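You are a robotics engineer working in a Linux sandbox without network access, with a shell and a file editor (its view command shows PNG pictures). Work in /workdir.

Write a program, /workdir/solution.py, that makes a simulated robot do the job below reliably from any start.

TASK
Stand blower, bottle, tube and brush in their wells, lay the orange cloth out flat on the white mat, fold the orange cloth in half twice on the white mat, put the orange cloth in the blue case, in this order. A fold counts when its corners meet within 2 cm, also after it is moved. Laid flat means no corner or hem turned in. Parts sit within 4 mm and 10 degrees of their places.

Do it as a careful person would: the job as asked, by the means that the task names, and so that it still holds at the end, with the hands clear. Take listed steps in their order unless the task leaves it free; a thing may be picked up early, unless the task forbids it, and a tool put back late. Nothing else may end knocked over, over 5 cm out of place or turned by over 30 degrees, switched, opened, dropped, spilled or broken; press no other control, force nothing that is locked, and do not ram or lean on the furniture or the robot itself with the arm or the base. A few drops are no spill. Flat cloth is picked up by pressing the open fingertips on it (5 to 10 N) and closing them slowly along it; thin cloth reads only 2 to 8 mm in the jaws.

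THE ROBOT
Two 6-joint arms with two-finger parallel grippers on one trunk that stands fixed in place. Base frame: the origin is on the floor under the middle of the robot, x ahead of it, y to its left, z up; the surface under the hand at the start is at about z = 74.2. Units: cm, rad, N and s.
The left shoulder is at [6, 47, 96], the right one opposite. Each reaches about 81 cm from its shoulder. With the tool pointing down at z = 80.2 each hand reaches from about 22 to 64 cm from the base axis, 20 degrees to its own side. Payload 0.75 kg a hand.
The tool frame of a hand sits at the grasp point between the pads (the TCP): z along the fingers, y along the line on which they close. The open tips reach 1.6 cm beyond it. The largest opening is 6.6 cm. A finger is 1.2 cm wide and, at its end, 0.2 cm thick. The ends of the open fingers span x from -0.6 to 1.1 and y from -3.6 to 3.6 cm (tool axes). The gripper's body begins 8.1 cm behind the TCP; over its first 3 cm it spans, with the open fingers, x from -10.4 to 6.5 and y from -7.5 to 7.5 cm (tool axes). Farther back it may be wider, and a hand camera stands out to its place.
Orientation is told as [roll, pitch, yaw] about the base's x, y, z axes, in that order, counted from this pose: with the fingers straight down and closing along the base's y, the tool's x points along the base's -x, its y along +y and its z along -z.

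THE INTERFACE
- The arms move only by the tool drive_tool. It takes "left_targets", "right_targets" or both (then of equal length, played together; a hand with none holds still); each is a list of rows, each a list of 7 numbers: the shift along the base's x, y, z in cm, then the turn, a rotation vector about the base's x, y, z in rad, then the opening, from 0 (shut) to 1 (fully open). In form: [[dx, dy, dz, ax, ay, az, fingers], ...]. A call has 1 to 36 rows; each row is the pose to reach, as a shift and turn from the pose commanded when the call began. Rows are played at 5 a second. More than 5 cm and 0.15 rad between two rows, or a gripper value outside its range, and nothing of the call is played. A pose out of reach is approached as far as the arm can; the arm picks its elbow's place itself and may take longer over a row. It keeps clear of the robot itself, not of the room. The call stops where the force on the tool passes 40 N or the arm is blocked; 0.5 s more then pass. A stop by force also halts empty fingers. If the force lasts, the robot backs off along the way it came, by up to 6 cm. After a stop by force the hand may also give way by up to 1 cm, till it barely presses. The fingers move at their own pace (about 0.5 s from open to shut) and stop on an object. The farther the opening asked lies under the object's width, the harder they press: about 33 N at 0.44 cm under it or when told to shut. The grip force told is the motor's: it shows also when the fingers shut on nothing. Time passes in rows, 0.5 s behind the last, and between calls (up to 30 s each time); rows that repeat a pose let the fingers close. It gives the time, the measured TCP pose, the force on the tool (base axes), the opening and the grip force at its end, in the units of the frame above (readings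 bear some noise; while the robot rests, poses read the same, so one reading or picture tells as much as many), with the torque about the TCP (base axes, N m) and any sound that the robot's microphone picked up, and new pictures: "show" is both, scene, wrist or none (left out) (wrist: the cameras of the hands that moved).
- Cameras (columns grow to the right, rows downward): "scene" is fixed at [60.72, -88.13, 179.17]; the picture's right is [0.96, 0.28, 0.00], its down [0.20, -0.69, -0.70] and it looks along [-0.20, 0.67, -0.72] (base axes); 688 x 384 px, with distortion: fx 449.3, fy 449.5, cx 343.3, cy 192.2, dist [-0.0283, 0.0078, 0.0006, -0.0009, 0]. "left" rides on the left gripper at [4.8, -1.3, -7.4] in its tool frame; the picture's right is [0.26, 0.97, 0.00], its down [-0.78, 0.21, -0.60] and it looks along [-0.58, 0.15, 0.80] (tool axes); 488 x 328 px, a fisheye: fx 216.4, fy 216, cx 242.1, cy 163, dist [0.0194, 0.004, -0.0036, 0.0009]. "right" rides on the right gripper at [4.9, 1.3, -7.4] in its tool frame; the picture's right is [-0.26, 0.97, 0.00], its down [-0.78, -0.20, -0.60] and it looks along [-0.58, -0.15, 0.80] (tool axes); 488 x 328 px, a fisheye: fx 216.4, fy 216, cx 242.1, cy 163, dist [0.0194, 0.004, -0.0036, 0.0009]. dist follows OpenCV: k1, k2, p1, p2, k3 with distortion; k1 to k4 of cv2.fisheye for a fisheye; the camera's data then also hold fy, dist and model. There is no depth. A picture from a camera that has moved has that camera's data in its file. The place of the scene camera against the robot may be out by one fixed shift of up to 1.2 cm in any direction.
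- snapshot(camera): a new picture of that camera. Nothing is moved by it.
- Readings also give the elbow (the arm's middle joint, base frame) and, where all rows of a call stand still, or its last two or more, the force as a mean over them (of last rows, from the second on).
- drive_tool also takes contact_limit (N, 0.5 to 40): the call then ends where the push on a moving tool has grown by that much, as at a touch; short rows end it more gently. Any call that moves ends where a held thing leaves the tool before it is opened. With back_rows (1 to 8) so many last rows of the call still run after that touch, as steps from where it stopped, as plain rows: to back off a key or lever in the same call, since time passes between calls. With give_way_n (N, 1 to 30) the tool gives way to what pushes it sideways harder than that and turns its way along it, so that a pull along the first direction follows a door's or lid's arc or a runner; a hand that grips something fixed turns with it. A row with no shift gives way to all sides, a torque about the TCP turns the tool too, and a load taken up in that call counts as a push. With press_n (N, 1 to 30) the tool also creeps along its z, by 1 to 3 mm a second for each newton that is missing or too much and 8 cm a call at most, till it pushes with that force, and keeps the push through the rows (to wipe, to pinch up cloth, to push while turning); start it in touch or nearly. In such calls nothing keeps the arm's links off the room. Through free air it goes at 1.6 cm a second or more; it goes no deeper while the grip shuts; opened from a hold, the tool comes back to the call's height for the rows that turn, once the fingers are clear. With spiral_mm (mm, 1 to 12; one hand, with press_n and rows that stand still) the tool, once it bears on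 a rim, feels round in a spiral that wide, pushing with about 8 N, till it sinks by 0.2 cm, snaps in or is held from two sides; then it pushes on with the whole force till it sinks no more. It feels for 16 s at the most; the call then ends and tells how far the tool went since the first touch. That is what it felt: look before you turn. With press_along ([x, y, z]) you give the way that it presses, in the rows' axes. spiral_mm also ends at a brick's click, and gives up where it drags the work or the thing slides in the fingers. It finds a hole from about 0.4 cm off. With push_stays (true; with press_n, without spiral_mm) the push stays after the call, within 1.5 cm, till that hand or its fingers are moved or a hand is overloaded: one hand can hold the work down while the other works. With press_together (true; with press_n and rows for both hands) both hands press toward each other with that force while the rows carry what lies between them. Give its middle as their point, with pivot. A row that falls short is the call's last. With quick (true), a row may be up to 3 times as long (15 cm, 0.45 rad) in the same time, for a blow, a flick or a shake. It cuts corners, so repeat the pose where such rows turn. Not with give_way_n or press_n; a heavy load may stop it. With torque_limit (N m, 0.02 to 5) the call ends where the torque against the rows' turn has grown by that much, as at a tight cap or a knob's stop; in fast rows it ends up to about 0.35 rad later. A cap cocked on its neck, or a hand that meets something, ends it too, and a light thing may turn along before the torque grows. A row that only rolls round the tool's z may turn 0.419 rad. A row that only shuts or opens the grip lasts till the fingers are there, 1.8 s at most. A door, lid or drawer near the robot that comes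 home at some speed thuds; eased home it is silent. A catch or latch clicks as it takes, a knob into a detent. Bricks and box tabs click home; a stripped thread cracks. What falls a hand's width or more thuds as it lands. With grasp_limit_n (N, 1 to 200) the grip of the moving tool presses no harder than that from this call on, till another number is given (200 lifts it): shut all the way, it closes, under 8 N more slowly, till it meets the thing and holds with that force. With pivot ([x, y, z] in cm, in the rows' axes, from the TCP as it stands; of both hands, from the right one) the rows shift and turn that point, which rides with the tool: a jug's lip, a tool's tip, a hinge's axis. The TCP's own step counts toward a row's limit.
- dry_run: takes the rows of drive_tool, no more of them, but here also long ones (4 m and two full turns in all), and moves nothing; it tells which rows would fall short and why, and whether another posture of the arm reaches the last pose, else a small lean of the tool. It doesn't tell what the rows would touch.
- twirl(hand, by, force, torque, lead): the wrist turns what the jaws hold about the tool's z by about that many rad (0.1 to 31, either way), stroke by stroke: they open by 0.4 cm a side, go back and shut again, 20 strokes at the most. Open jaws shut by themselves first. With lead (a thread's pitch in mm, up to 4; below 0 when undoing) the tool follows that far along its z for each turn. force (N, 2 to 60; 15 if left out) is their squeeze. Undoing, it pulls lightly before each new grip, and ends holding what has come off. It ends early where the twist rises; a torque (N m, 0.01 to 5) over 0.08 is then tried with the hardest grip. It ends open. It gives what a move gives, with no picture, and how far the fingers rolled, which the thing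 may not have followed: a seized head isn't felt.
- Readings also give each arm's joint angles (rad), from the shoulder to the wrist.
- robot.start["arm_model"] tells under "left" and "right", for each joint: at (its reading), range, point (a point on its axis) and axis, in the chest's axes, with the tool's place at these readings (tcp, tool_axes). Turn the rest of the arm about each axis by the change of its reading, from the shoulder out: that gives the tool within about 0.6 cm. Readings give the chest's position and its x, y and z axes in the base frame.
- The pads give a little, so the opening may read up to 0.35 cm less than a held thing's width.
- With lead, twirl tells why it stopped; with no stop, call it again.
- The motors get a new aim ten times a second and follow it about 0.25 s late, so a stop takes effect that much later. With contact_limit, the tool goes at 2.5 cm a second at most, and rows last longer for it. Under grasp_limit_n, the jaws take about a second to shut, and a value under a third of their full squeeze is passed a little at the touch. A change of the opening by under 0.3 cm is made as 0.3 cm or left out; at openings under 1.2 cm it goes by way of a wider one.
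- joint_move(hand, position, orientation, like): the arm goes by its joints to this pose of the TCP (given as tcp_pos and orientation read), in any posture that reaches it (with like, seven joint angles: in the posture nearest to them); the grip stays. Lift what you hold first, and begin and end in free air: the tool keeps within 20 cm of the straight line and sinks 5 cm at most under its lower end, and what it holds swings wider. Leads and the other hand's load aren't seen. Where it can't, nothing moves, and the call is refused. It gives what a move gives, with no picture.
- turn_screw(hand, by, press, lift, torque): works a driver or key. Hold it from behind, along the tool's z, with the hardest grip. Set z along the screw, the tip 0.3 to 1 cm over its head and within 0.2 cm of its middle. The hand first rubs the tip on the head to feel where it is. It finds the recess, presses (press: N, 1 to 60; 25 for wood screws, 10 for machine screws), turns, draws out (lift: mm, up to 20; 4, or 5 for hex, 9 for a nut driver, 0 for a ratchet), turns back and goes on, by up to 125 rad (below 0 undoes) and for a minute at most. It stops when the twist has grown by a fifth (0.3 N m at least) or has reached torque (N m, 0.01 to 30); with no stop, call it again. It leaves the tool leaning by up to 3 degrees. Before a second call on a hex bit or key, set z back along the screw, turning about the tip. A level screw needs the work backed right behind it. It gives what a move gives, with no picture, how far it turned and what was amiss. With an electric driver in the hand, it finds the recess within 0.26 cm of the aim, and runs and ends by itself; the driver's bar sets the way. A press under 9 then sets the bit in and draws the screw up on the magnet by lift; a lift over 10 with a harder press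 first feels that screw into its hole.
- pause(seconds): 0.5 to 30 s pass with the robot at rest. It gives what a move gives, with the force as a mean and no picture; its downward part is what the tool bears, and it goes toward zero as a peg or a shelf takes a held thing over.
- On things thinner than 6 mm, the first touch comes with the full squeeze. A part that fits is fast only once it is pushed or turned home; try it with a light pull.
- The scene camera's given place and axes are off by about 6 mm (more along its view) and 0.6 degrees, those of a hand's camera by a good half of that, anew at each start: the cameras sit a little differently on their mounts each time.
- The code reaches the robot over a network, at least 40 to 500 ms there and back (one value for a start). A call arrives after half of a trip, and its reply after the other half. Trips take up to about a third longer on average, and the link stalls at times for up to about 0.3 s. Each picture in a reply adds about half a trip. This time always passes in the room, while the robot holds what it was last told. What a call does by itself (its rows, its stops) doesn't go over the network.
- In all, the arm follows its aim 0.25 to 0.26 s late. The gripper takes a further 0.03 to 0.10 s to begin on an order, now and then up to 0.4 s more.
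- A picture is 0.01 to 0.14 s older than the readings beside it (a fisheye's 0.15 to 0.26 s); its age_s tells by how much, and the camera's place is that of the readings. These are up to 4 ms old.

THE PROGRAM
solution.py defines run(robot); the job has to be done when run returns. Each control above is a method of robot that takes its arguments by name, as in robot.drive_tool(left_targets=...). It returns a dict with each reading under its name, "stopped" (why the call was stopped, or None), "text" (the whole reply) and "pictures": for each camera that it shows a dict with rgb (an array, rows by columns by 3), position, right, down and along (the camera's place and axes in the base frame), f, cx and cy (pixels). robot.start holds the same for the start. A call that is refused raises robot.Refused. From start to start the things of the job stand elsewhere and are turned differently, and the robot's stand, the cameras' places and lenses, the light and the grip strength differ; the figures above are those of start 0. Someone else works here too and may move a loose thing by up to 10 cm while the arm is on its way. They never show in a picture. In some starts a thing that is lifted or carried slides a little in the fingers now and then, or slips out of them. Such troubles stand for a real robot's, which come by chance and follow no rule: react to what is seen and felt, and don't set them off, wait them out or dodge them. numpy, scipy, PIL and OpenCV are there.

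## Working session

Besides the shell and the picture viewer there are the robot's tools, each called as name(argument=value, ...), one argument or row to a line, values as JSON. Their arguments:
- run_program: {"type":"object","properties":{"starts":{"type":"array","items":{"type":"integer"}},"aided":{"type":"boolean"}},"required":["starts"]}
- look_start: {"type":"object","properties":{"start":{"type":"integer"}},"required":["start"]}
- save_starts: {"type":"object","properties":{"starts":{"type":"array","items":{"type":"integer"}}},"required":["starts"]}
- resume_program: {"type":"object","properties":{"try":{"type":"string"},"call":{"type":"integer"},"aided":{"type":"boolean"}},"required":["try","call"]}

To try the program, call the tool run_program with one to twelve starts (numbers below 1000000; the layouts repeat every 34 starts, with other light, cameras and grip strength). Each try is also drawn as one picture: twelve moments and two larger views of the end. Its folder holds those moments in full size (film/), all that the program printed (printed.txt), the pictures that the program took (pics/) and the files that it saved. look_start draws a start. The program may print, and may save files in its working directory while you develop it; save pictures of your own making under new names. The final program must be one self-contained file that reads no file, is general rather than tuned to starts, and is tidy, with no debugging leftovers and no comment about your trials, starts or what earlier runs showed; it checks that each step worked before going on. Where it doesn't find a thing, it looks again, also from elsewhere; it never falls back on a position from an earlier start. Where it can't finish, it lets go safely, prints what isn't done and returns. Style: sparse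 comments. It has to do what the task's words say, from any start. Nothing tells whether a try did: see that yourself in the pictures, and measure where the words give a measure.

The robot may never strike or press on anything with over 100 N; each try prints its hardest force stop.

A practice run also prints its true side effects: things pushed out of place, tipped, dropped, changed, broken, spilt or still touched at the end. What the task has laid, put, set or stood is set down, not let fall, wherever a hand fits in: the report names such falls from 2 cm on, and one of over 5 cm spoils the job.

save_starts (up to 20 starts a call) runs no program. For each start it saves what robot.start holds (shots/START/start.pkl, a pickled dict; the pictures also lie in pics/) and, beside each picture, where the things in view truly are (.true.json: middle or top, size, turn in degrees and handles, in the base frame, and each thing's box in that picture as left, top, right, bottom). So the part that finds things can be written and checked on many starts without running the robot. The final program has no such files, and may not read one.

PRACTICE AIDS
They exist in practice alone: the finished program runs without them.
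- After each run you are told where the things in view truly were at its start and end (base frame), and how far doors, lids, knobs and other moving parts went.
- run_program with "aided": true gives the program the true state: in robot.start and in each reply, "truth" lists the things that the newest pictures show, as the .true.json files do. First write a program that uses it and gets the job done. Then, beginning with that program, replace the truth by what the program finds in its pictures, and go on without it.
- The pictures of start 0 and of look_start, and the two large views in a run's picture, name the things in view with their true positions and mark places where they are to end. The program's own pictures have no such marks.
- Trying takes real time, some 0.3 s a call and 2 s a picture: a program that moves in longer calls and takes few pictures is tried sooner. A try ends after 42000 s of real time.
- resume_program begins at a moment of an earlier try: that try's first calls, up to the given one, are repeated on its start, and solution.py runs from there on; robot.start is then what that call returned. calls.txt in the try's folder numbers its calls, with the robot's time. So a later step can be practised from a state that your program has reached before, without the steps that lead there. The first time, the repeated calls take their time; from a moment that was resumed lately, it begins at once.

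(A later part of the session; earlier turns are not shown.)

```bash
cd /workdir && cat src/f_cloth.py
```

```text
# ---------------------------------------------------------------- handling cloth

FOREARM = 30.3
HAND_BALLS = np.array([(-8, 0, -11, 2.5), (-4, 0, -11, 2.5), (4.5, 0, -9, 2.5), (0, 5, -10.5, 2.5), (0, -5, -10.5, 2.5),
                       (0, 0, -12, 3.5), (0, 0, -18, 4), (0, 0, -4.5, 2.5), (0, 0, -1, 1.5)])


def arms_gap(poses):
    """How near the two hands come to each other, or to the other's forearm."""
    balls = []
    for arm, (p, R) in poses.items():
        wrist = p + R @ TIP - HAND_LENGTH * R[:, 2]
        out = wrist - arm.shoulder
        elbow = wrist - out / 2 + np.sqrt(max(FOREARM**2 - out @ out / 4, 0)) * unit(np.cross(out, np.cross(UP, out)))
        balls.append(np.r_[np.c_[p + HAND_BALLS[:, :3] @ R.T, HAND_BALLS[:, 3]], np.linspace([*wrist, 4.5], [*elbow, 4.5], 9)])
    a, b = balls
    return np.min(norm(a[:, None, :3] - b[:, :3]) - a[:, 3:] - b[:, 3])


class Grip:
    """Where the open fingertips come down on the cloth, the bearing on which they close, and how they shift meanwhile."""

    def __init__(self, point, closing, width, drift=np.zeros(3), lean=np.zeros(3), slope=0.0):
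        self.point, self.closing, self.width = at_height(point, MAT_Z), closing, width
        self.drift, self.lean, self.slope = drift, lean, slope
        self.pose = None


class ClothHands(ItemHands):
    """Looks at the cloth, pinches it and lets go of it."""

    def __init__(self, robot):
        super().__init__(robot)
        self.cloth_at = self.outline = None
        self.misses = 0
        self.wary = True

    def cloth_views(self, centre, height, dip):
        """Pictures from two sides, by both hands where both get there."""
        poses = {arm: self.viewpoint(arm, centre, height, -arm.side * np.pi / 2 - bearing(centre - arm.shoulder), 0.7, dip)
                 for arm in self.arms if abs(centre[1]) < 22}
        if poses and None not in poses.values() and arms_gap(poses) > 2:
            self.move({arm: [(at_height(arm.pose[0], max(arm.pose[0][2], 86)), arm.pose[1]), pose] for arm, pose in poses.items()},
                      dict.fromkeys(poses, 1.0), step=3.5, rest=2)
            return [self.look(arm) for arm in self.arms]
        arm = min(self.arms, key=lambda arm: norm(centre - arm.shoulder))
        return [view for swing in (0.6, -0.6) if (view := self.look_at(arm, centre, height - 5, swing + dip - 0.37))]

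    def see_cloth(self, height=37.0):
        places = [self.cloth_at] + [self.mat.point(x, y) for x, y in ((-8, 35), (0, 0), (12, 35), (-5, -30))]
        for centre in [place for place in places if place is not None]:
            try:
                outline = Outline(self.cloth_views(centre, height, 0.37), centre)
                if norm((outline.centre - centre)[:2]) > 9:
                    outline = Outline(self.cloth_views(outline.centre, height, 0.37), outline.centre)
                if not outline.whole:
                    outline = Outline(outline.views + self.cloth_views(outline.centre, height, 0.62), outline.centre)
            except Lost:
                continue
            self.cloth_at, self.outline = outline.centre, outline
            note(self, outline)  #D
            return outline
        raise Trouble("the cloth is nowhere to be seen")

    def can_take(self, arm, grip):
        pose = grip.pose = (arm.level_hand if grip.width else arm.hand)(grip.point, grip.closing, grip.lean)
        return (bool(pose) and self.room(pose) > 1 and hand_gap(pose, grip.width, self.obstacles()) > 0.5
                and arm.reaches(pose, (pose[0] + 5 * UP, pose[1])))

    def bear_down(self, rows, press=4, **options):
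        """Plays rows of (shift, opening) while the fingertips press on the table."""
        targets = {arm.name + "_targets": [[*map(float, shift), 0.0, 0.0, 0.0, float(grip)] for shift, grip in steps]
                   for arm, steps in rows.items()}
        for arm, steps in rows.items():
            arm.grip = steps[-1][1]
        return self.call("drive_tool", **targets, press_n=press, press_along=[0, 0, -1], **options)["stopped"]

    def land(self, arms, press=4):
        for _ in range(5):
            before = {arm: arm.tip[2] for arm in arms}
            self.bear_down({arm: [(np.zeros(3), arm.grip)] * 4 for arm in arms}, press)
            if all(before[arm] - arm.tip[2] < 0.04 or arm.force[2] > press + 1.5 for arm in arms):
                break

    def hover(self, grips):
        """Brings the hands over their grips and sees whether the cloth is still there."""
        if len(grips) == 1:
            self.take_turn(*grips)
        goals = {arm: (grip.pose[0] + 10 * UP, grip.pose[1]) for arm, grip in grips.items()}
        ways = [arm.sweep(arm.pose, goal, np.linspace(0.1, 0.9, 9)) for arm, goal in goals.items()]
        if len(grips) == 2 and min(arms_gap(dict(zip(goals, poses))) for poses in zip(*ways)) < 1.5:
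            self.park(*grips)
            self.move({arm: [(arm.shoulder + (aside := rot(0.4 * arm.side * UP)) @ (p - arm.shoulder) + 5 * UP, aside @ R)]
                       for arm, (p, R) in goals.items()}, step=3)
        self.move({arm: [goal] for arm, goal in goals.items()}, dict.fromkeys(grips, 1.0), step=3)
        self.wary = not (self.wary and any(self.outline.moved_in(self.look(arm)) for arm in grips))
        if not self.wary:
            raise Lost("the cloth is not where it was")

    def touch_down(self, grips, press):
        """Presses the fingertips, both bearing alike, on the cloth."""
        tips = {arm: grip.point + abs(grip.slope) * grip.width / 2 * UP for arm, grip in grips.items()}
        axes = {arm: rot(grip.slope * heading(grip.closing - np.pi / 2)) @ grip.pose[1] for arm, grip in grips.items()}

        def above(height):
            return {arm: [(tips[arm] + height * UP - axes[arm] @ TIP, axes[arm])] for arm in grips}

        for _ in range(3):
            self.move(above(2.5), {arm: grip.width / FULL_OPEN for arm, grip in grips.items()}, step=2)
            self.move(above(0.5), step=1.2)
            self.land(grips, press)
            miss = {arm: at_height(arm.tip - grip.point, 0.0) for arm, grip in grips.items()}
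            log("  down", *[np.r_[miss[a][:2], slope(a), a.tip[2], a.force[2]] for a in grips])  #D
            tilt = {arm: (arm.slope - grip.slope) * (grip.width > 0) for arm, grip in grips.items()}
            if all(abs(tilt[arm]) < 0.014 + 0.15 * abs(grip.slope) and norm(miss[arm]) < (0.4 if grip.width else 1.0) for arm, grip in grips.items()):
                return
            for arm in grips:
                tips[arm] = tips[arm] - 0.8 * miss[arm]
                axes[arm] = rot(0.8 * tilt[arm] * np.cross(UP, axes[arm][:, 1])) @ axes[arm]

    def pinch(self, grips, press=4, squeeze=15, thickness=0.07):
        self.touch_down(grips, press)
        shares = np.r_[np.linspace(0, 1, 7)[1:], 1, 1]
        for _ in range(4):
            gaps = {arm: arm.opening * (arm.opening > 1.2) for arm in grips}
            stopped = self.bear_down({arm: [(s * gaps[arm] / grip.width * grip.drift, (1 - s) * gaps[arm] / FULL_OPEN) for s in shares]
                                      for arm, grip in grips.items()}, press, grasp_limit_n=squeeze)
            log("  closing", stopped, [(a.opening, self.reading[a.name + "_grasp_force"]) for a in grips])  #D
            if not stopped:
                break
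        self.call("pause", seconds=1.0)
        rel(self, "  pinched")  #D
        if any(arm.opening < thickness for arm in grips):
            self.misses += 1
            self.unpinch(grips)
            raise Lost("the cloth did not come between the fingers")

    def unpinch(self, grips):
        """Opens the fingers on the table, so that they draw the pinched place smooth again."""
        self.land(grips, 3)
        shares = np.r_[np.linspace(0, 1, 7)[1:], 1]
        rows = {}
        for arm, grip in grips.items():
            back = -rot(UP * (arm.closing - grip.closing)) @ grip.drift
            rows[arm] = [(s * back, s * grip.width / FULL_OPEN) for s in shares]
        self.bear_down(rows, 3, grasp_limit_n=200)
        self.lift_off(grips)

    def lift_off(self, arms):
        self.move({arm: [(arm.pose[0] + 6 * UP, arm.pose[1])] for arm in arms}, step=1.5)

    def release(self, sweeps, leans=None):
        """Opens a little and smooths the pinched place down along each hand's sweep."""
        self.fingers(dict.fromkeys(sweeps, 0.3), grasp_limit_n=200)
        self.trace({arm: [(arm.tip + sweep + rise * UP, arm.closing) for rise in (0, 7)] for arm, sweep in sweeps.items()},
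                   step=1.0, leans=leans)

    def draw(self, routes, **options):
        """Moves hands that hold cloth."""
        stopped = self.trace(routes, **options)
        if stopped or any(arm.opening < 0.04 for arm in routes):
            log("  draw", stopped, [a.opening for a in routes])  #D
            raise Lost("the cloth has slipped")

    def drop_safely(self):
        """Lays down on the mat whatever cloth is still in a hand."""
        holding = [arm for arm in self.arms if arm.grip == 0 and arm.opening > 0.04]
        empty = [arm for arm in self.arms if arm not in holding]
        if empty:
            self.park(*empty)
            self.fingers(dict.fromkeys(empty, 1.0), grasp_limit_n=200)
        if holding:
            middle = np.mean([arm.tip for arm in holding], 0)
            high = max(middle[2], MAT_Z + 14)
            for x, y in ((-8, 2), (-2, 8), (0, 14)):
                place = self.mat.point(x, y * sum(arm.side for arm in holding), 1.5)
                stations = at_height(middle, high), at_height(place, high), place
                with contextlib.suppress(OutOfReach):
                    self.trace({arm: [(arm.tip + station - middle, arm.closing) for station in stations] for arm in holding})
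                    break
            else:
                self.move({arm: [(at_height(arm.pose[0], high), arm.pose[1])]
                           + [arm.radial_hand(self.mat.point(-5, 12 * arm.side, z)) for z in (14, 1.5)] for arm in holding})
            self.fingers(dict.fromkeys(holding, 0.6), grasp_limit_n=200)
            self.lift_off(holding)
            self.cloth_at = self.mat.point(-4, 0)


# ---------------------------------------------------------------- spreading the cloth

# a swing that throws the hanging cloth out behind the hands: how far they are short of their goal, and how high
SWING = (19, 31.5), (31, 31.5), (20, 25), (15, 15), (11, 11), (6, 7)
RAISING = (8, 0), (20, 0.3), (28, 0.65), (33, 1)


class Hang:
    """Where both hands are while the cloth hangs between them, to be laid down away from the robot (way 1) or towards it (-1)."""

    def __init__(self, mat, grips, turns, way):
        self.mat, self.grips, self.turns, self.way = mat, grips, turns, way
        left, right = (grip.point + grip.drift for grip in grips.values())
        self.first, self.half = (left + right) / 2, norm(left - right) / 2 - 0.5
        self.skew, self.aside = wrap(bearing(left - right) - np.pi / 2 - mat.yaw), 0.0

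    def at(self, x, z, share=1.0):
        """Each hand's point and closing, this share of the way from the grips to a hem held at x across the mat."""
        centre = at_height(self.first + share * (self.mat.point(x, self.aside) - self.first), MAT_Z + z)
        across = heading(self.mat.yaw + np.pi / 2 + (1 - share) * self.skew)
        places = {}
        for arm, grip in self.grips.items():
            inset = 1.3 + (grip.width - 0.6) * np.cos(grip.closing + self.turns[arm] - self.mat.yaw) ** 2
            places[arm] = (centre + arm.side * self.half * across - share * self.way * inset * self.mat.R[:, 0],
                           grip.closing + share * self.turns[arm])
        return places

    def poses(self, *place):
        return {arm: arm.hand(*hold) for arm, hold in self.at(*place).items()}

    def keep_off(self, balls, end):
        """Shifts the lay to the left till the right hand stays clear of these balls."""
        arm = [*self.grips][1]
        for self.aside in np.arange(0, 8, 0.5):
            holds = [(self.at(end - back * self.way, z)[arm], out) for back, z, out in ((11, 9, 0), (6, 6, 0), (0, 0, 3))]
            if all(hand_gap(arm.hand(point - out * self.mat.R[:, 1], closing), 4.0, balls) > 0 for (point, closing), out in holds):
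                return

    def gap(self):
        return min(arms_gap({arm: grip.pose for arm, grip in self.grips.items()}), arms_gap(self.poses(-16, 0)) - 4 * (self.half > 10.5),
                   *[arms_gap(self.poses(0, z, share)) for z, share in RAISING])


class Spreader(ClothHands):
    """Hangs the cloth by its likeliest corners and lays it down, again and again, till it lies flat."""

    stale = 0  # how often a nearly flat cloth has been laid again without being turned

    def corner_grips(self, arm, outline, vertex, toward):
        """Ways to pinch a vertex. Cloth rises in a fold when the fingers close along a hem; on the bias it only shrinks."""
        width = 3.6 + 0.7 * (self.misses % 3)
        grips = []
        for way in sorted(vertex.ways, key=lambda way: -way @ toward, reverse=self.misses % 2 == 1):
            inward = np.cross(UP, way) * np.sign(cross(vertex.outward, way))
            point = vertex.point + (width / 2 + 0.7 + 1.3 / np.tan(np.clip(vertex.angle, 0.7, 1.8))) * way + 1.3 * inward
            grips += [Grip(point, bearing(way) + flip, width, width / 2 * way) for flip in (0, np.pi)]
        for skew in np.arange(1, 13) * np.pi / 6 + np.pi / 3:
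            grips.append(Grip(vertex.point - 3.4 * vertex.outward, bearing(vertex.outward) + skew, 5.2))
        for rank, grip in enumerate(grips):
            grip.rank = min(rank // 2, 3)
            if outline.depth(grip.point)[0] > 0.6 and self.case.gap(grip.point) > 4 and self.can_take(arm, grip):
                yield grip

    @staticmethod
    def twist(arm, point, closing):
        return wrap(closing - np.pi / 2 - bearing(point - arm.shoulder))

    def turns_freely(self, arm, grip, stations):
        """Whether the wrist can follow to these (point, turn)."""
        start = self.twist(arm, grip.point, grip.closing) + bearing(grip.point - arm.shoulder)
        return all(abs(start + turn - bearing(point - arm.shoulder)) < 2.65 for point, turn in [(grip.point, 0)] + stations)

    def drape(self, outline, vertex):
        """The left hand hangs the cloth by one corner and draws it out across the mat; gives whether it could."""
        arm = self.left
        end = next((p for y in np.arange(-11, 10) if norm(((p := self.mat.point(-6, y)) - arm.shoulder)[:2]) < 66), self.mat.point(-6, 10))
        start = self.mat.point(-6, min(self.mat.local(end)[1] + 55, 47))
        turn = wrap(self.mat.yaw - np.pi / 2 - bearing(vertex.outward))
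        for grip, turn in itertools.product(self.corner_grips(arm, outline, vertex, -vertex.outward), (turn, turn - 2 * np.pi * np.sign(turn))):
            early = turn - np.clip(turn, -1, 1)
            if self.turns_freely(arm, grip, [(start, early), (end, turn)]):
                break
        else:
            return False
        log("drape", outline.vertices.index(vertex), grip.rank, self.mat.local(grip.point), grip.closing, turn)  #D
        self.hover({arm: grip})
        self.pinch({arm: grip})
        early, late, way = grip.closing + early, grip.closing + turn, unit(end - start)
        self.draw({arm: [(grip.point + 12 * UP, grip.closing), (start + 42 * UP, early)]}, step=2.5)
        self.cloth_at = end - 17 * way
        self.draw({arm: [(start + 4 * way + 36 * UP, early), (start + 22 * way + 25 * UP, late),
                         (end - 7 * way + 4 * UP, late), (end + 0.6 * UP, late)]})
        self.unpinch({arm: grip})
        return True

    def lay_plan(self, outline, a, b):
        """How the left hand takes vertex a and the right hand b, or None."""
        line = b.point - a.point
        turn = wrap(self.mat.yaw - np.pi / 2 - bearing(line))
        if abs(turn) > 1.9:
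            return None
        way = -np.sign(cross(line, outline.centre - a.point))
        options, turns = [], {}
        for arm, vertex in zip(self.arms, (a, b)):
            turns[arm] = turn + np.clip(wrap(self.mat.yaw + np.arctan2(arm.side, way) - bearing(vertex.outward) - turn), -1.2, 1.2)
            stations = [(self.mat.point(x, 11 * arm.side), turns[arm]) for x in (-20, 15)]
            options.append([grip for grip in self.corner_grips(arm, outline, vertex, arm.side * line) if self.turns_freely(arm, grip, stations)][:4])
        hangs = [Hang(self.mat, dict(zip(self.arms, grips)), turns, way) for grips in itertools.product(*options)]
        return min([hang for hang in hangs if hang.gap() > 1.5], default=None,
                   key=lambda hang: sum(grip.rank for grip in hang.grips.values()) - 0.1 * min(hang.gap(), 8))

    def lay(self, hang, taut):
        """Swings the cloth out and lays it down. The hands come down inwards, which keeps the held corners from turning
        under, and then open on the mat while they draw the hem straight."""
        def along(*places, **options):
            self.draw({arm: [hang.at(*place)[arm] for place in places] for arm in self.arms}, **options)

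        grips, way, across = hang.grips, hang.way, self.mat.R[:, 1]
        self.hover(grips)
        self.pinch(grips)
        self.cloth_at = self.mat.centre
        along(*[(0, z, share) for z, share in RAISING])
        while hang.half < 17 and not taut:
            hang.half += 0.6
            along((0, 33), step=0.5)
            reached, pull = (self.left.tip - self.right.tip) @ across / 2, (self.right.force - self.left.force) @ across / 2
            log("   pull", hang.half, reached, pull)  #D
            if pull > 9 or (pull > 3 and reached < hang.half - 0.25):
                hang.half = reached - 0.5
                break
        near, far = max(STAND_X + 4.5 - self.mat.centre[0], -28), min(66.5 - self.mat.centre[0], FAR_WALL - 9)
        end = min(15, far - 1) if way > 0 else -16
        hang.keep_off(self.obstacles(), end)
        along((end - 7 * way, 31.5), rest=4)
        swing = [hang.poses(np.clip(end - back * way, near, far), z) for back, z in SWING]
        self.follow({arm: [poses[arm] for poses in swing] for arm in grips}, rest=0, quick=True)
        along((end - 2 * way, 4), (end, 2.8))
        hang.half -= np.clip((arms_gap(hang.poses(end, 0)) - 1) / 2, 0, 2)
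        along((end, 0.6), step=0.8)
        self.land(grips, 2)
        self.bear_down({arm: [(5 * share * arm.side * across, min(1, 1.5 * share) * grip.width / FULL_OPEN)
                              for share in np.r_[np.linspace(0.1, 1, 10), 1]] for arm, grip in grips.items()}, 2, grasp_limit_n=200)
        self.lift_off(grips)

    def haul(self, outline):
        """Lifts the cloth by any place that a hand can take and brings it to the mat."""
        inside = outline.grid.xy[::14, ::14][outline.mask[::14, ::14]]
        places = sorted(at_height(inside, MAT_Z), key=lambda place: norm(place - outline.centre))
        for place, arm, swing in itertools.product(places, self.arms, (0, 0.7, -0.7, 1.4, -1.4)):
            grip = Grip(place, bearing(place - arm.shoulder) + np.pi / 2 + swing, 5.0)
            if outline.depth(place)[0] > 2 and self.can_take(arm, grip) and hand_gap(grip.pose, grip.width, self.case.spheres()) > 0.5:
                log("haul", arm.name, place)  #D
                self.hover({arm: grip})
                self.pinch({arm: grip}, press=7)
                self.draw({arm: [(place + 32 * UP, grip.closing)]})
                return self.drop_safely()
        raise Trouble("the cloth is out of reach")

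    def stroke_starts(self, arm, corner, outward, inward):
        """Where the shut fingers can come down to stroke along a hem and off its corner."""
        for inset, lean, roll in itertools.product((0.9, 2.0, 3.5), (0, 0.3, -0.3), (0, np.pi)):
            start, end = (Grip(corner + inset * inward - back * outward, bearing(outward) + roll, 0.0, lean=-lean * outward)
                          for back in (5.5, -2.0))
            if self.can_take(arm, start) and self.can_take(arm, end):
                yield start

    def smooth(self, outline):
        """Along each hem that lies short, one hand pins it while the other strokes the creases out, and then the other way round."""
        corners = outline.quad()
        for first, second in ((1, 2), (0, 3), (1, 0), (3, 2)):
            ends = dict(zip((self.right, self.left), corners[[first, second]]))
            lack, middle = SIDE - norm(corners[first] - corners[second]), corners[[first, second]].mean(0)
            if lack < 0.9:
                continue
            ways = {arm: unit(end - middle) for arm, end in ends.items()}
            starts = [self.stroke_starts(arm, end, ways[arm], unit(corners.mean(0) - middle)) for arm, end in ends.items()]
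            grips = next((dict(zip(ends, pair)) for pair in itertools.product(*starts)
                          if arms_gap({arm: grip.pose for arm, grip in zip(ends, pair)}) > 2), None)
            log("  stroke", first, second, lack, bool(grips))  #D
            for pin, arm in itertools.permutations(grips or ()):
                self.wary = False
                self.hover(grips)
                self.touch_down(grips, 2)
                self.bear_down({pin: [(np.zeros(3), 0.0)] * 4}, 14, push_stays=True)
                self.bear_down({arm: [(run * ways[arm], 0.0) for run in np.linspace(0.7, 7.5, 11)]}, 2)
                rel(self, "   stroked")  #D
                self.lift_off(grips)

    def pair_score(self, outline, a, b):
        """How much is to be gained by holding two vertices, and whether they are seen to be the ends of a straight hem."""
        line = b.point - a.point
        apart = norm(line)
        in_line = min(max(way @ line for way in a.ways), -min(way @ line for way in b.ways)) > 0.96 * apart
        hem = in_line and abs(apart - SIDE) < 2
        depths = cross(unit(line), outline.grid.xy[outline.mask] - a.point[:2])
        beyond = np.mean(depths > 0)
        score = (a.score + 0.15) * (b.score + 0.15) * np.exp(-abs(apart - SIDE) / 15 - min(beyond, 1 - beyond) / 0.25)
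        if hem:
            # the swing opens what is turned in at the far end, but not along the sides
            filled = np.sum(np.abs(depths) < 24) * outline.grid.step**2 / (24 * SIDE)
            score *= 3 + 6 * min(filled, 1) ** 10
        if apart > SIDE + 2 and outline.area > 380:
            score *= 0.25
        if abs(line @ self.mat.R[:, 1]) > 0.7 * apart:
            score *= 0.3**self.stale
        return score * (1 if beyond > 0.5 else 2), hem

    def spread_once(self, outline):
        couples = [(a, b) for a, b in itertools.permutations(outline.vertices, 2) if norm(a.point - b.point) > 15 and outline.area > 260]
        for (score, hem), a, b in sorted([(self.pair_score(outline, a, b), a, b) for a, b in couples], key=lambda option: -option[0][0]):
            hang = self.lay_plan(outline, a, b)
            if hang:
                log("lay", outline.vertices.index(a), outline.vertices.index(b), score, hem, [g.rank for g in hang.grips.values()], hang.skew, hang.way, self.stale)  #D
                if self.stale == 3:
                    hang.way = -hang.way
                self.lay(hang, hem)
                self.stale = (self.stale + 1) % 4 if outline.area > 650 and abs(hang.skew) < 0.8 else 0
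                return
        vertices = outline.vertices if self.case.gap(outline.centre) > 0 else []
        for vertex in sorted(vertices, key=lambda v: -(v.score + 0.2) * norm(v.point - outline.centre) ** 2):
            if self.drape(outline, vertex):
                return
        self.haul(outline)
```

```bash
cd /workdir && cat src/g_fold.py src/h_job.py src/z_run.py src/e_outline.py full.py build.sh
```

```text
# ---------------------------------------------------------------- folding the cloth and putting it away

SCOOP = 0.8  # the right hand's lean while its lower finger is under the cloth


def on_lower_finger(point, R, opening):
    return point - R @ (TIP - [0, opening / 2, 0]), R


class Edge:
    """The right edge of the folded cloth, from the loose corners to the closed one, with the left hand's grip there."""

    def __init__(self, outline):
        self.loose, self.closed = outline.quad()[:2]
        self.along = unit(self.closed - self.loose)
        self.inward = np.cross(UP, self.along)
        self.grip = self.pinched = None

    def grips(self, flap):
        """The inner finger holds the layers down while the outer one rolls the fold up against it."""
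        width = flap + 1.3
        for skew in (0, 0.15, 0.3, 0.45):
            out = heading(bearing(self.along) + skew)
            point = self.closed - flap * self.along + 1.5 * self.inward + width / 2 * out
            yield Grip(point, bearing(out), width, -width / 2 * out, 0.7 * np.cross(out, UP), -0.03)

    def under(self, along, inward, z, roll=0.0, opening=FULL_OPEN):
        point = self.loose + along * self.along + inward * self.inward + z * UP
        return on_lower_finger(point, attitude(bearing(self.inward), SCOOP, roll - np.pi / 2), opening)


class Folder(Spreader):
    def first_fold(self, outline):
        """The cloth is hung from its middle line and laid down, which lines the halves up by itself."""
        near_right, far_right, far_left, near_left = outline.quad()
        middles = (near_left + far_left) / 2, (near_right + far_right) / 2
        across, way = unit(middles[0] - middles[1]), self.mat.R[:, 0]
        grips = {arm: Grip(middle - 2 * arm.side * across, bearing(across) - arm.side * np.pi / 2, 4.0) for arm, middle in zip(self.arms, middles)}
        if not all(self.can_take(arm, grip) for arm, grip in grips.items()):
            raise OutOfReach("the cloth's sides are out of reach")
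        self.hover(grips)
        self.pinch(grips)
        self.cloth_at = self.mat.point(self.hem_line() + 7.3, 3.3)
        first, end = (self.left.tip + self.right.tip) / 2, self.cloth_at + 6 * way
        offsets = {arm: 0.98 * at_height(arm.tip - first, 0.0) for arm in grips}
        turn = wrap(bearing(way) + np.pi / 2 - bearing(across))

        def along(*places, **options):
            self.draw({arm: [(at_height(point, MAT_Z + z) + rot(UP * share * turn) @ offsets[arm], grip.closing + share * turn)
                             for point, z, share in places] for arm, grip in grips.items()}, step=1.5, **options)

        along((first, 17, 0), (end - 20 * way, 17, 1), rest=4)
        along(*[(end - back * way, z, 1) for back, z in ((18.4, 14), (14, 11), (4, 4), (0, 1.1))])
        self.release(dict.fromkeys(grips, 4 * way))

    def hem_line(self):
        """Where on the mat the hems are to lie: within the left hand's reach, and with room for the right one beside the wells."""
        return np.clip(32 - self.mat.centre[0], -18, -10.5)

    def corner_near(self, point, outward, half):
        """The outermost point of the cloth on the mat near this place, as the right hand sees it."""
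        view, grid = self.look(self.right), Grid(point, half, 0.08)
        cloth = grid.xy[ndimage.binary_opening(warmth(grid.draw(view, view.colours(), MAT_Z + 0.15)) > WARM, iterations=2)]
        if len(cloth) < 100:
            raise Lost("the cloth's corner is not in sight")
        reach = cloth @ outward[:2]
        corner = at_height(cloth[reach > reach.max() - 0.3].mean(0), MAT_Z) + 0.3 * outward
        corner_note(self, view, grid, corner)  #D
        return corner

    def held_corner(self):
        """How far the corners stand out beside the right hand's fingertips, and lie back from them."""
        view = self.look(self.right)
        p, R = view.tool
        in_jaws = view.placed((view.p - p - R @ TIP) @ R[:, [2, 0, 1]], R[:, [2, 0, 1]].T @ view.R)
        column, row = in_jaws.project(np.zeros(3))
        rows, columns = np.nonzero(ndimage.binary_opening(warmth(view.colours()) > WARM))
        near = (rows > row - 28) & (rows < row + 45) & (columns > column - 110)
        outermost = near & (columns < np.min(columns[near], initial=999) + 4)
        if not outermost.any():
            return np.zeros(2)
        ahead, beside, _ = in_jaws.on_plane([columns[outermost].mean() - 2, rows[outermost].mean()], -0.27)
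        return np.array([beside, -ahead])

    def slip_out(self, back, rise=0.0):
        """The right hand opens with its lower finger at rest, and draws that out from under the cloth."""
        arm = self.right
        tip, R = arm.tip, arm.pose[1]
        self.follow({arm: [on_lower_finger(tip - 0.2 * gap * UP, R, gap) for gap in (0.7, 1.4, 2.0)]}, {arm: 2 / FULL_OPEN}, grasp_limit_n=200)
        self.go(arm, *[(arm.pose[0] + 3.2 * back + z * UP, R) for z in (rise, 7)], step=1)

    def take_edge(self, edge, flap, inset, is_held):
        """The left hand lifts the closed corner; the right one goes under all layers there, runs along the edge and shuts."""
        left, right = self.arms
        edge.grip = next((grip for grip in edge.grips(flap) if self.can_take(left, grip)), None)
        entry = [edge.under(9, 0, 1, 0.8), edge.under(6.5, 2, 0.3), edge.under(inset, 2, 0.3)]
        if not edge.grip or min(hand_gap(pose, FULL_OPEN, np.r_[self.obstacles(), self.case.spheres()]) for pose in entry) < -1:
            raise OutOfReach("the cloth's edge is out of reach")
        self.hover({left: edge.grip})
        self.pinch({left: edge.grip}, press=5, squeeze=200)
        edge.pinched, (p, R) = left.tip, left.pose
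        tell(self, "pinched"); wide(self, "pinched", left)  #D
        for lift, inset in ((5.5, inset), (6.5, inset + 0.9), (5, inset + 1.3)):
            self.go(left, (p + lift * (UP - 0.2 * edge.along), R), step=1)
            self.go(right, edge.under(2, -6, 12), edge.under(2, -2, 4), grip=1.0, rest=3)
            edge.loose = self.corner_near(edge.loose + edge.along, -unit(edge.along + edge.inward), 5)
            gate = (left.tip - edge.loose) @ edge.along + 0.5
            self.go(right, edge.under(gate, -1.5, 3, 0.8))
            self.go(right, edge.under(gate, 0, 1, 0.8), edge.under(gate, 2.5, 0.3, 0.8), edge.under(gate - 4, 2.3, 0.3), step=0.8)
            tell(self, "in"); wide(self, "in", right)  #D
            self.go(left, (p + 2 * UP + 0.5 * edge.along, R), step=1)
            self.go(right, edge.under(inset, 2, 0.3), step=0.6)
            self.follow({right: [edge.under(inset, 2, 1.5 - 1.2 * share, 0, share * FULL_OPEN) for share in np.linspace(1, 0, 9)[1:]]},
                        {right: 0.0}, rest=4, grasp_limit_n=200)
            tell(self, "shut"); wide(self, f"shut {right.opening}", right)  #D
            if left.opening > 0.07 and is_held():
                return
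            self.slip_out(-edge.inward)
        self.go(left, (p + 0.5 * UP, R), step=1)
        self.unpinch({left: edge.grip})
        raise Lost("not all layers came between the fingers")

    def second_fold(self, outline):
        """The half is hung by its right end; the other end is laid down, and the held one brought back on to it."""
        left, right = self.arms
        edge, (u, v), held = Edge(outline), self.mat.R.T[:2], np.zeros(2)

        def is_held():
            held[:] = self.held_corner()
            log("  held", held, held_truly(self))  #D
            return right.opening > 0.07 and 0.7 < held[0] < 3.2 and 1.0 < held[1] < 3.8

        def carry(*places, **options):
            """Places are the right fingertips' point and how far both hands are turned up with the hanging cloth."""
            closing = edge.grip.closing - bearing(edge.along) + self.mat.yaw
            self.move({left: [left.hand(point + span * u, closing, (0.7 + up) * heading(closing - np.pi / 2)) for point, up in places],
                       right: [right.hand(point, bearing(v), (SCOOP - up) * v) for point, up in places]}, rest=3, **options)
            if min(left.opening, right.opening) < 0.04:
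                raise Lost("the cloth has slipped")

        self.take_edge(edge, 2.4, 1.3, is_held)
        span = (edge.pinched - right.tip) @ edge.along + 0.3
        start = self.mat.point(self.hem_line() + 3, max(-17, -12 - self.mat.centre[1]))
        self.cloth_at = start + 5 * u + 13 * v
        carry((at_height(right.tip, MAT_Z + 7), 0.2), (start + 31 * UP, 0.4), step=1.5)
        tell(self, "hang"); snap(self, "hang")  #D
        carry(*[(start + way * v + z * UP, 0.4) for way, z in ((1.6, 28), (6, 25), (16, 18), (22, 13.5))], step=1.5)
        tell(self, "laid"); snap(self, "laid")  #D
        goal = start + 6 * v - 3 * u
        for short, z, up in ((6, 8, 0.2), (2, 4, 0), (0, 1.3, 0)):
            goal = self.corner_near(goal, -unit(u + v), 4 + short / 2)
            carry((goal + (held[0] + 0.4) * u + (0.85 * held[1] + 0.2 + short) * v + z * UP, up), step=1)
        tell(self, "down"); wide(self, "down", right)  #D
        self.land([left], 3)
        self.slip_out(-v)
        tell(self, "free")  #D
        self.unpinch({left: edge.grip})
        tell(self, "FOLDED"); wide(self, "free", right)  #D

    def in_case(self, outline):
        return np.abs(self.case.local(outline.points)[:, :2]).max() < Case.HALF

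    def stow(self, outline):
        """The open edge is turned up against the inner finger, and by it the cloth is drawn in over the case's wall."""
        arm, edge, back = self.right, Edge(outline), self.case.R[:, 1]
        flap, along = ((4.0, 6.2), (4.5, 7.0), (4.2, 5.5))[self.misses % 3]
        width = flap + 1.3
        grip = Grip(edge.loose + along * edge.along + (flap - width / 2) * edge.inward, bearing(edge.inward), width,
                    width / 2 * edge.inward, slope=0.06)
        if not self.can_take(arm, grip):
            raise OutOfReach("the folded cloth is out of reach")
        self.hover({arm: grip})
        self.pinch({arm: grip}, press=5, squeeze=200, thickness=0.25)
        tell(self, "pinch"); wide(self, "stow", arm)  #D
        pinched = arm.pose
        self.draw({arm: [(arm.tip + 3 * edge.inward + 5 * UP, grip.closing)]}, step=1.2, rest=3, leans={arm: 0.25 * edge.inward})
        view = self.look(arm)
        beneath = [edge.loose + x * edge.along + y * edge.inward for x in range(0, 8) for y in (2, 2.5, 3)]
        tell(self, "raised"); wide(self, "raised", arm); log("  beneath", np.mean(warmth(sample(view.colours(), view.project(beneath))) > WARM))  #D
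        if np.mean(warmth(sample(view.colours(), view.project(beneath))) > WARM) > 0.6:
            self.misses += 1
            self.go(arm, (pinched[0] + 0.5 * UP, pinched[1]), step=1)
            self.unpinch({arm: grip})
            tell(self, "back")  #D
            raise Lost("a layer has stayed on the mat")
        rough = Case.guess(self.scene(), self.mat)
        log("  case off", rough and rough.place - self.case.place)  #D
        if rough and norm(rough.centre - self.case.centre) > 2:
            self.place_case(rough)
        places = (2, 16), (4.5, 11), (7, 9), (12, 5)
        if V.get("drag"): places = (-5, 7.5), (0, 8.5), (5, 8), (12, 5.5)  #D
        self.draw({arm: [(at_height(arm.tip, MAT_Z + (7 if V.get("drag") else 16)), grip.closing)]}, step=1.2)
        self.cloth_at = self.case.point(0, 0, Case.FLOOR)
        for places, lean in (places, 0.0), ([(15, 0.8)], 0.4):
            self.draw({arm: [(self.case.point(along - 7.5, Case.HALF - way, Case.FLOOR + z), bearing(back)) for way, z in places]},
                      step=1.2, leans={arm: lean * back})
        tell(self, "in"); wide(self, "in", arm)  #D
        self.release({arm: UP - 3.3 * back}, {arm: lean * back})
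        tell(self, "STOWED")  #D


# ---------------------------------------------------------------- the job

ROUNDS = 45


class Job(Folder):
    def __init__(self, robot):
        super().__init__(robot)
        self.cloth_state = "not laid flat, folded or in the case"

    def pack_items(self):
        self.locate_case()
        for item in self.items:
            self.pack(item)
            log("PACKED", item.name, self.reading["t"])  #D
        self.heap = self.heap[:0]

    def next_step(self, outline, folds, last):
        """What to do with the cloth as it is seen now, and with how many sound folds that leaves it."""
        if folds and outline.is_folded(folds):
            return (self.second_fold, 2) if folds == 1 else (self.stow, 2)
        square = outline.area > 760 and outline.sides().min() > 25 and abs(wrap(outline.yaw() - self.mat.yaw)) < 0.4
        if square and np.abs(self.mat.local(outline.points)).max() < MAT_HALF + 0.3:
            if last != self.smooth and outline.sides().min() < SIDE - 0.9:
                return self.smooth, 0
            if outline.is_folded(0):
                return self.first_fold, 1
        return self.spread_once, 0

    def pack_cloth(self):
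        """Where a step has gone wrong it is tried again, or the cloth is spread anew."""
        folds, last, stuck = 0, None, False
        for _ in range(ROUNDS):
            if folds == 2:
                self.park(self.left)
                self.locate_case()
            outline = self.see_cloth(37 - 5 * folds)
            log("   shape", folds, outline.sides(), *outline.dents(), "CALL", self.ncalls); rel(self, "   true")  #D
            if folds == 2 and self.in_case(outline) and outline.is_folded(2):
                self.cloth_state = None
                return
            step, after = (self.spread_once, 0) if stuck else self.next_step(outline, folds, last)
            log("STEP", step.__name__)  #D
            folds, stuck = min(folds, after), False
            self.cloth_state = ("not laid flat, folded or in the case", "not folded twice or in the case", "not in the case")[folds]
            try:
                step(outline)
                folds, last = after, step
            except (Lost, OutOfReach) as trouble:
                log("LOST", repr(trouble), traceback.format_exc()[-300:] if isinstance(trouble, OutOfReach) else "")  #D
                stuck = isinstance(trouble, OutOfReach)
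                self.drop_safely()
        raise Trouble("the cloth does not come right")

    def let_go_of_all(self):
        if self.held:
            self.rid_hand()
        self.drop_safely()
        self.park(*self.arms)

    def undone(self):
        missing = [f"the {item.name} is not in its well" for item in self.items if item not in self.packed]
        return missing + [f"the cloth is {self.cloth_state}"] * bool(self.cloth_state)


def run(robot):
    job = Job(robot)
    try:
        job.calibrate()
        job.pack_items()
        job.pack_cloth()
        job.park(*job.arms)
    except Trouble as trouble:
        print(f"Stopped: {trouble}. Not done: {'; '.join(job.undone()) or 'nothing'}.")
        try:
            job.let_go_of_all()
        except Trouble as further:
            print(f"The hands could not be cleared: {further}.")


# ---------------------------------------------------------------- seeing cloth

SIDE = 29.8
WARM = 0.085
# after no, one and two folds: least and most area, shortest and longest sides, deepest dent
SHAPES = ((815, 920, (28.0, 31.5), 1.0),
          (390, 470, ([13.2, 28, 13.2, 28], [15.9, 31, 15.9, 31]), 1.3),
          (180, 245, (12.8, 16.1), 1.5))


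def warmth(rgb):
    return (rgb[..., 0] - rgb[..., 1]) / (rgb.sum(-1) + 20)


class Vertex:
    """A place where the outline turns sharply; it may be a corner of the cloth or only the end of a fold."""

    def __init__(self, outline, index):
        self.index = index
        self.point = outline.at(index)
        self.ways, self.runs, lines, bends = [], [], [], []
        for sense in (1, -1):
            points = outline.at(index + sense * np.arange(3, 14))
            way = np.linalg.svd(points - points.mean(0))[2][0]
            way *= np.sign(way @ (points[-1] - points[0]))
            self.ways.append(way)
            lines.append(points.mean(0))
            bends.append(np.abs(cross(way, points - points.mean(0))).max())
            self.runs.append(outline.straight_run(index, sense))
        self.angle = np.arccos(np.clip(self.ways[0] @ self.ways[1], -1, 1))
        self.outward = -unit(self.ways[0] + self.ways[1])
        tip = lines[0] + self.ways[0] * cross(lines[1] - lines[0], self.ways[1]) / (cross(*self.ways) + 1e-6)
        self.blunt, self.bend = norm(tip - self.point), max(bends)
        self.score = np.exp(-((self.angle - np.pi / 2) / 0.3) ** 2 - (self.blunt / 0.8) ** 2 - (self.bend / 0.25) ** 2)


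class Outline:
    """The outline of the cloth on the table, counterclockwise, as some pictures agree on it."""

    STEP = 0.25

    def __init__(self, views, centre):
        self.views = views
        self.grid = Grid(centre, 42, 0.14)
        cloth, bare = np.any([self.cover(view) for view in views], 0)
        mask = cv2.morphologyEx((cloth & ~bare).astype(np.uint8), cv2.MORPH_CLOSE, np.ones((3, 3)))
        contours = cv2.findContours(mask, cv2.RETR_EXTERNAL, cv2.CHAIN_APPROX_NONE)[0]
        self.area = max(map(cv2.contourArea, contours), default=0) * self.grid.step**2
        if self.area < 50:
            raise Lost("the cloth is not in sight")
        contour = max(contours, key=cv2.contourArea)
        self.mask = cv2.drawContours(np.zeros_like(mask), [contour], -1, 1, -1) > 0
        self.centre = at_height(self.grid.xy[self.mask].mean(0), MAT_Z)
        self.whole = np.sum(ndimage.binary_dilation(self.mask, iterations=2) & ~cloth & ~bare) < 25
        points = ndimage.gaussian_filter1d(self.grid.origin + self.grid.step * contour[:, 0, ::-1], 1.2, axis=0, mode="wrap")
        if cross(points, np.roll(points, -1, 0)).sum() < 0:
            points = points[::-1]
        length = np.r_[0, np.cumsum(norm(np.diff(points, axis=0)))]
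        self.points = at_height(np.c_[[np.interp(np.arange(0, length[-1], self.STEP), length, c) for c in points.T]].T, MAT_Z)
        ahead, behind = (unit(np.roll(self.points, shift, 0) - self.points) for shift in (-7, 7))
        sharpness = np.where(cross(ahead, behind) > 0, (ahead * behind).sum(1), -1)
        peaks = (sharpness > -0.8) & (sharpness == ndimage.maximum_filter1d(sharpness, 13, mode="wrap"))
        self.vertices = [Vertex(self, index) for index in np.flatnonzero(peaks)]

    def cover(self, view):
        """Where the picture shows cloth, and where it shows that there is none."""
        rgb = self.grid.draw(view, view.colours(), MAT_Z + 0.1)
        warm = warmth(rgb) > WARM
        return warm, ~warm & ((rgb.max(-1) > 85) | (greenness(rgb) > 0.06))

    def moved_in(self, view):
        return np.sum(ndimage.binary_erosion(self.mask, iterations=9) & self.cover(view)[1]) * self.grid.step**2 > 14

    def at(self, index):
        return self.points[index % len(self.points)]

    def straight_run(self, index, sense):
        """For how many steps from this point on the outline stays about straight."""
        points = self.at(index + sense * np.arange(int(SIDE / self.STEP) + 4))
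        for count in range(8, len(points), 2):
            chord = points[count] - points[0]
            if np.abs(cross(unit(chord), points[:count] - points[0])).max() > 0.3 + 0.03 * norm(chord):
                break
        return count - 2

    def depth(self, points):
        """How far points lie inside the outline."""
        contour = self.points[:, :2].astype(np.float32)
        return np.array([cv2.pointPolygonTest(contour, (float(x), float(y)), True) for x, y, _ in np.atleast_2d(points)])

    def quad(self, yaw=0.0):
        """Where straight lines fitted to the four sides meet, counterclockwise from the near right."""
        corners = at_height(cv2.boxPoints(cv2.minAreaRect(self.points[:, :2].astype(np.float32))), MAT_Z)
        middle = corners.mean(0)
        corners = np.array(sorted(corners, key=lambda corner: wrap(bearing(corner - middle) - yaw)))
        for _ in range(2):
            lines = []
            for a, b in zip(corners, np.roll(corners, -1, 0)):
                share, inside = (self.points - a) @ (b - a) / norm(b - a) ** 2, cross(unit(b - a), self.points - a)
                near = self.points[(np.abs(share - 0.5) < 0.42) & (inside < 4)]
                if len(near) < 8:
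                    return corners
                fit = cv2.fitLine(near[:, :2].astype(np.float32), cv2.DIST_L1, 0, 0.01, 0.01).ravel()
                lines.append((at_height(fit[2:], MAT_Z), at_height(fit[:2], 0.0)))
            corners = np.array([p + u * cross(q - p, v) / (cross(u, v) + 1e-6) for (p, u), (q, v) in zip(lines[-1:] + lines, lines)])
        return corners

    def sides(self):
        """The lengths of the right, far, left and near side."""
        return norm(np.roll(self.quad(), -1, 0) - self.quad())

    def yaw(self):
        near_right, far_right, far_left, near_left = self.quad()
        return bearing(far_right + far_left - near_right - near_left)

    def dents(self):
        """How far the outline falls short of its four corners, and of its sides at the most."""
        corners = self.quad()
        along = np.vstack([np.linspace(a, b, 21)[2:-2] for a, b in zip(corners, np.roll(corners, -1, 0))])
        return -self.depth(corners), -self.depth(along).min()

    def is_folded(self, times):
        """Whether this is the outline of the whole cloth, a half or a quarter of it, with nothing turned in or standing out."""
        least, most, (short, long), dent = SHAPES[times]
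        sides, (corners, along) = self.sides(), self.dents()
        return (self.whole and least < self.area < most and corners.max() < dent and along < dent + 0.3
                and np.all(sides > short) and np.all(sides < long))
ROUNDS=18
def run(robot):
    V['drag']=int(abs(robot.start['left_tcp_pos'][0])*100)%2; log('VARIANT',V)
    def body(c):
        try:
            c.calibrate(); c.calibrated=1; c.pack_items()
            c.park(*c.arms); checkpoint(c,'packed'); log('CALL',c.ncalls)
            c.pack_cloth(); c.park(*c.arms); log('DONE',c.reading['t'],c.ncalls)
        except Trouble as e:
            log('FAILED',traceback.format_exc()[-500:]); print('FAILED',e); c.let_go_of_all()
    record(Job,robot,body)
#!/bin/bash
# usage: build.sh [experiment.py]
cd /workdir
if [ -n "$1" ]; then cat src/[a-y]_*.py dev.py "$1" > solution.py; else cat src/[a-z]_*.py | grep -v "#D$" > solution.py; fi
cat src/[a-y]_*.py dev.py > lib.py
python3 -c "import ast;ast.parse(open('solution.py').read())"
```

```bash
cd /workdir && for s in 70 73 74 75 99; do echo "=== $s"; tail -n 22 runs/116_start$s/log.txt | cut -c1-220; done
```

```text
=== 70
<run_path>.OutOfReach: the right hand cannot reach [ 59. -10.  77.]

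FAILED ion.py", line 2438, in follow
    return f0(self,paths,*a,**k)
  File "solution.py", line 591, in follow
    plans = {arm: arm.rows([path[i] for i in part], openings[arm][part], 3 if options.get("quick") else 1)
                  ~~~~~~~~^^^^^^^^^^^^^^^^^^^^^^^^^^^^^^^^^^^^^^^^^^^^^^^^^^^^^^^^^^^^^^^^^^^^^^^^^^^^^^^^
  File "solution.py", line 542, in rows
    raise OutOfReach(f"the {self.name} hand cannot reach {np.round(p)}")
<run_path>.OutOfReach: the right hand cannot reach [ 59. -10.  79.]

FAILED 646.8 w(paths, grips, rest, **options)
           ~~~~~~~~~~~^^^^^^^^^^^^^^^^^^^^^^^^^^^^^^^
  File "solution.py", line 2438, in follow
    return f0(self,paths,*a,**k)
  File "solution.py", line 591, in follow
    plans = {arm: arm.rows([path[i] for i in part], openings[arm][part], 3 if options.get("quick") else 1)
                  ~~~~~~~~^^^^^^^^^^^^^^^^^^^^^^^^^^^^^^^^^^^^^^^^^^^^^^^^^^^^^^^^^^^^^^^^^^^^^^^^^^^^^^^^
  File "solution.py", line 542, in rows
    raise OutOfReach(f"the {self.name} hand cannot reach {np.round(p)}")
<run_path>.OutOfReach: the right hand cannot reach [ 59. -10.  79.]

=== 73
<run_path>.OutOfReach: the left hand cannot reach [60. 14. 77.]

FAILED olution.py", line 2438, in follow
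    return f0(self,paths,*a,**k)
  File "solution.py", line 591, in follow
    plans = {arm: arm.rows([path[i] for i in part], openings[arm][part], 3 if options.get("quick") else 1)
                  ~~~~~~~~^^^^^^^^^^^^^^^^^^^^^^^^^^^^^^^^^^^^^^^^^^^^^^^^^^^^^^^^^^^^^^^^^^^^^^^^^^^^^^^^
  File "solution.py", line 542, in rows
    raise OutOfReach(f"the {self.name} hand cannot reach {np.round(p)}")
<run_path>.OutOfReach: the left hand cannot reach [60. 14. 79.]

FAILED 674.9 ollow(paths, grips, rest, **options)
           ~~~~~~~~~~~^^^^^^^^^^^^^^^^^^^^^^^^^^^^^^^
  File "solution.py", line 2438, in follow
    return f0(self,paths,*a,**k)
  File "solution.py", line 591, in follow
    plans = {arm: arm.rows([path[i] for i in part], openings[arm][part], 3 if options.get("quick") else 1)
                  ~~~~~~~~^^^^^^^^^^^^^^^^^^^^^^^^^^^^^^^^^^^^^^^^^^^^^^^^^^^^^^^^^^^^^^^^^^^^^^^^^^^^^^^^
  File "solution.py", line 542, in rows
    raise OutOfReach(f"the {self.name} hand cannot reach {np.round(p)}")
<run_path>.OutOfReach: the left hand cannot reach [60. 14. 79.]

=== 74
<run_path>.OutOfReach: the right hand cannot reach [ 56. -11.  77.]

FAILED ion.py", line 2438, in follow
    return f0(self,paths,*a,**k)
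  File "solution.py", line 591, in follow
    plans = {arm: arm.rows([path[i] for i in part], openings[arm][part], 3 if options.get("quick") else 1)
                  ~~~~~~~~^^^^^^^^^^^^^^^^^^^^^^^^^^^^^^^^^^^^^^^^^^^^^^^^^^^^^^^^^^^^^^^^^^^^^^^^^^^^^^^^
  File "solution.py", line 542, in rows
    raise OutOfReach(f"the {self.name} hand cannot reach {np.round(p)}")
<run_path>.OutOfReach: the right hand cannot reach [ 56. -11.  79.]

FAILED 897.8 w(paths, grips, rest, **options)
           ~~~~~~~~~~~^^^^^^^^^^^^^^^^^^^^^^^^^^^^^^^
  File "solution.py", line 2438, in follow
    return f0(self,paths,*a,**k)
  File "solution.py", line 591, in follow
    plans = {arm: arm.rows([path[i] for i in part], openings[arm][part], 3 if options.get("quick") else 1)
                  ~~~~~~~~^^^^^^^^^^^^^^^^^^^^^^^^^^^^^^^^^^^^^^^^^^^^^^^^^^^^^^^^^^^^^^^^^^^^^^^^^^^^^^^^
  File "solution.py", line 542, in rows
    raise OutOfReach(f"the {self.name} hand cannot reach {np.round(p)}")
<run_path>.OutOfReach: the right hand cannot reach [ 56. -11.  79.]

=== 75
<run_path>.OutOfReach: the right hand cannot reach [ 61. -13.  78.]

FAILED ion.py", line 2438, in follow
    return f0(self,paths,*a,**k)
  File "solution.py", line 591, in follow
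    plans = {arm: arm.rows([path[i] for i in part], openings[arm][part], 3 if options.get("quick") else 1)
                  ~~~~~~~~^^^^^^^^^^^^^^^^^^^^^^^^^^^^^^^^^^^^^^^^^^^^^^^^^^^^^^^^^^^^^^^^^^^^^^^^^^^^^^^^
  File "solution.py", line 542, in rows
    raise OutOfReach(f"the {self.name} hand cannot reach {np.round(p)}")
<run_path>.OutOfReach: the right hand cannot reach [ 61. -13.  80.]

FAILED 927.0 w(paths, grips, rest, **options)
           ~~~~~~~~~~~^^^^^^^^^^^^^^^^^^^^^^^^^^^^^^^
  File "solution.py", line 2438, in follow
    return f0(self,paths,*a,**k)
  File "solution.py", line 591, in follow
    plans = {arm: arm.rows([path[i] for i in part], openings[arm][part], 3 if options.get("quick") else 1)
                  ~~~~~~~~^^^^^^^^^^^^^^^^^^^^^^^^^^^^^^^^^^^^^^^^^^^^^^^^^^^^^^^^^^^^^^^^^^^^^^^^^^^^^^^^
  File "solution.py", line 542, in rows
    raise OutOfReach(f"the {self.name} hand cannot reach {np.round(p)}")
<run_path>.OutOfReach: the right hand cannot reach [ 61. -13.  80.]

=== 99
<run_path>.OutOfReach: the right hand cannot reach [ 60. -15.  92.]

FAILED ion.py", line 2438, in follow
    return f0(self,paths,*a,**k)
  File "solution.py", line 591, in follow
    plans = {arm: arm.rows([path[i] for i in part], openings[arm][part], 3 if options.get("quick") else 1)
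                  ~~~~~~~~^^^^^^^^^^^^^^^^^^^^^^^^^^^^^^^^^^^^^^^^^^^^^^^^^^^^^^^^^^^^^^^^^^^^^^^^^^^^^^^^
  File "solution.py", line 542, in rows
    raise OutOfReach(f"the {self.name} hand cannot reach {np.round(p)}")
<run_path>.OutOfReach: the right hand cannot reach [ 60. -15.  92.]

FAILED 1232.4 w(paths, grips, rest, **options)
           ~~~~~~~~~~~^^^^^^^^^^^^^^^^^^^^^^^^^^^^^^^
  File "solution.py", line 2438, in follow
    return f0(self,paths,*a,**k)
  File "solution.py", line 591, in follow
    plans = {arm: arm.rows([path[i] for i in part], openings[arm][part], 3 if options.get("quick") else 1)
                  ~~~~~~~~^^^^^^^^^^^^^^^^^^^^^^^^^^^^^^^^^^^^^^^^^^^^^^^^^^^^^^^^^^^^^^^^^^^^^^^^^^^^^^^^
  File "solution.py", line 542, in rows
    raise OutOfReach(f"the {self.name} hand cannot reach {np.round(p)}")
<run_path>.OutOfReach: the right hand cannot reach [ 60. -15.  92.]
```

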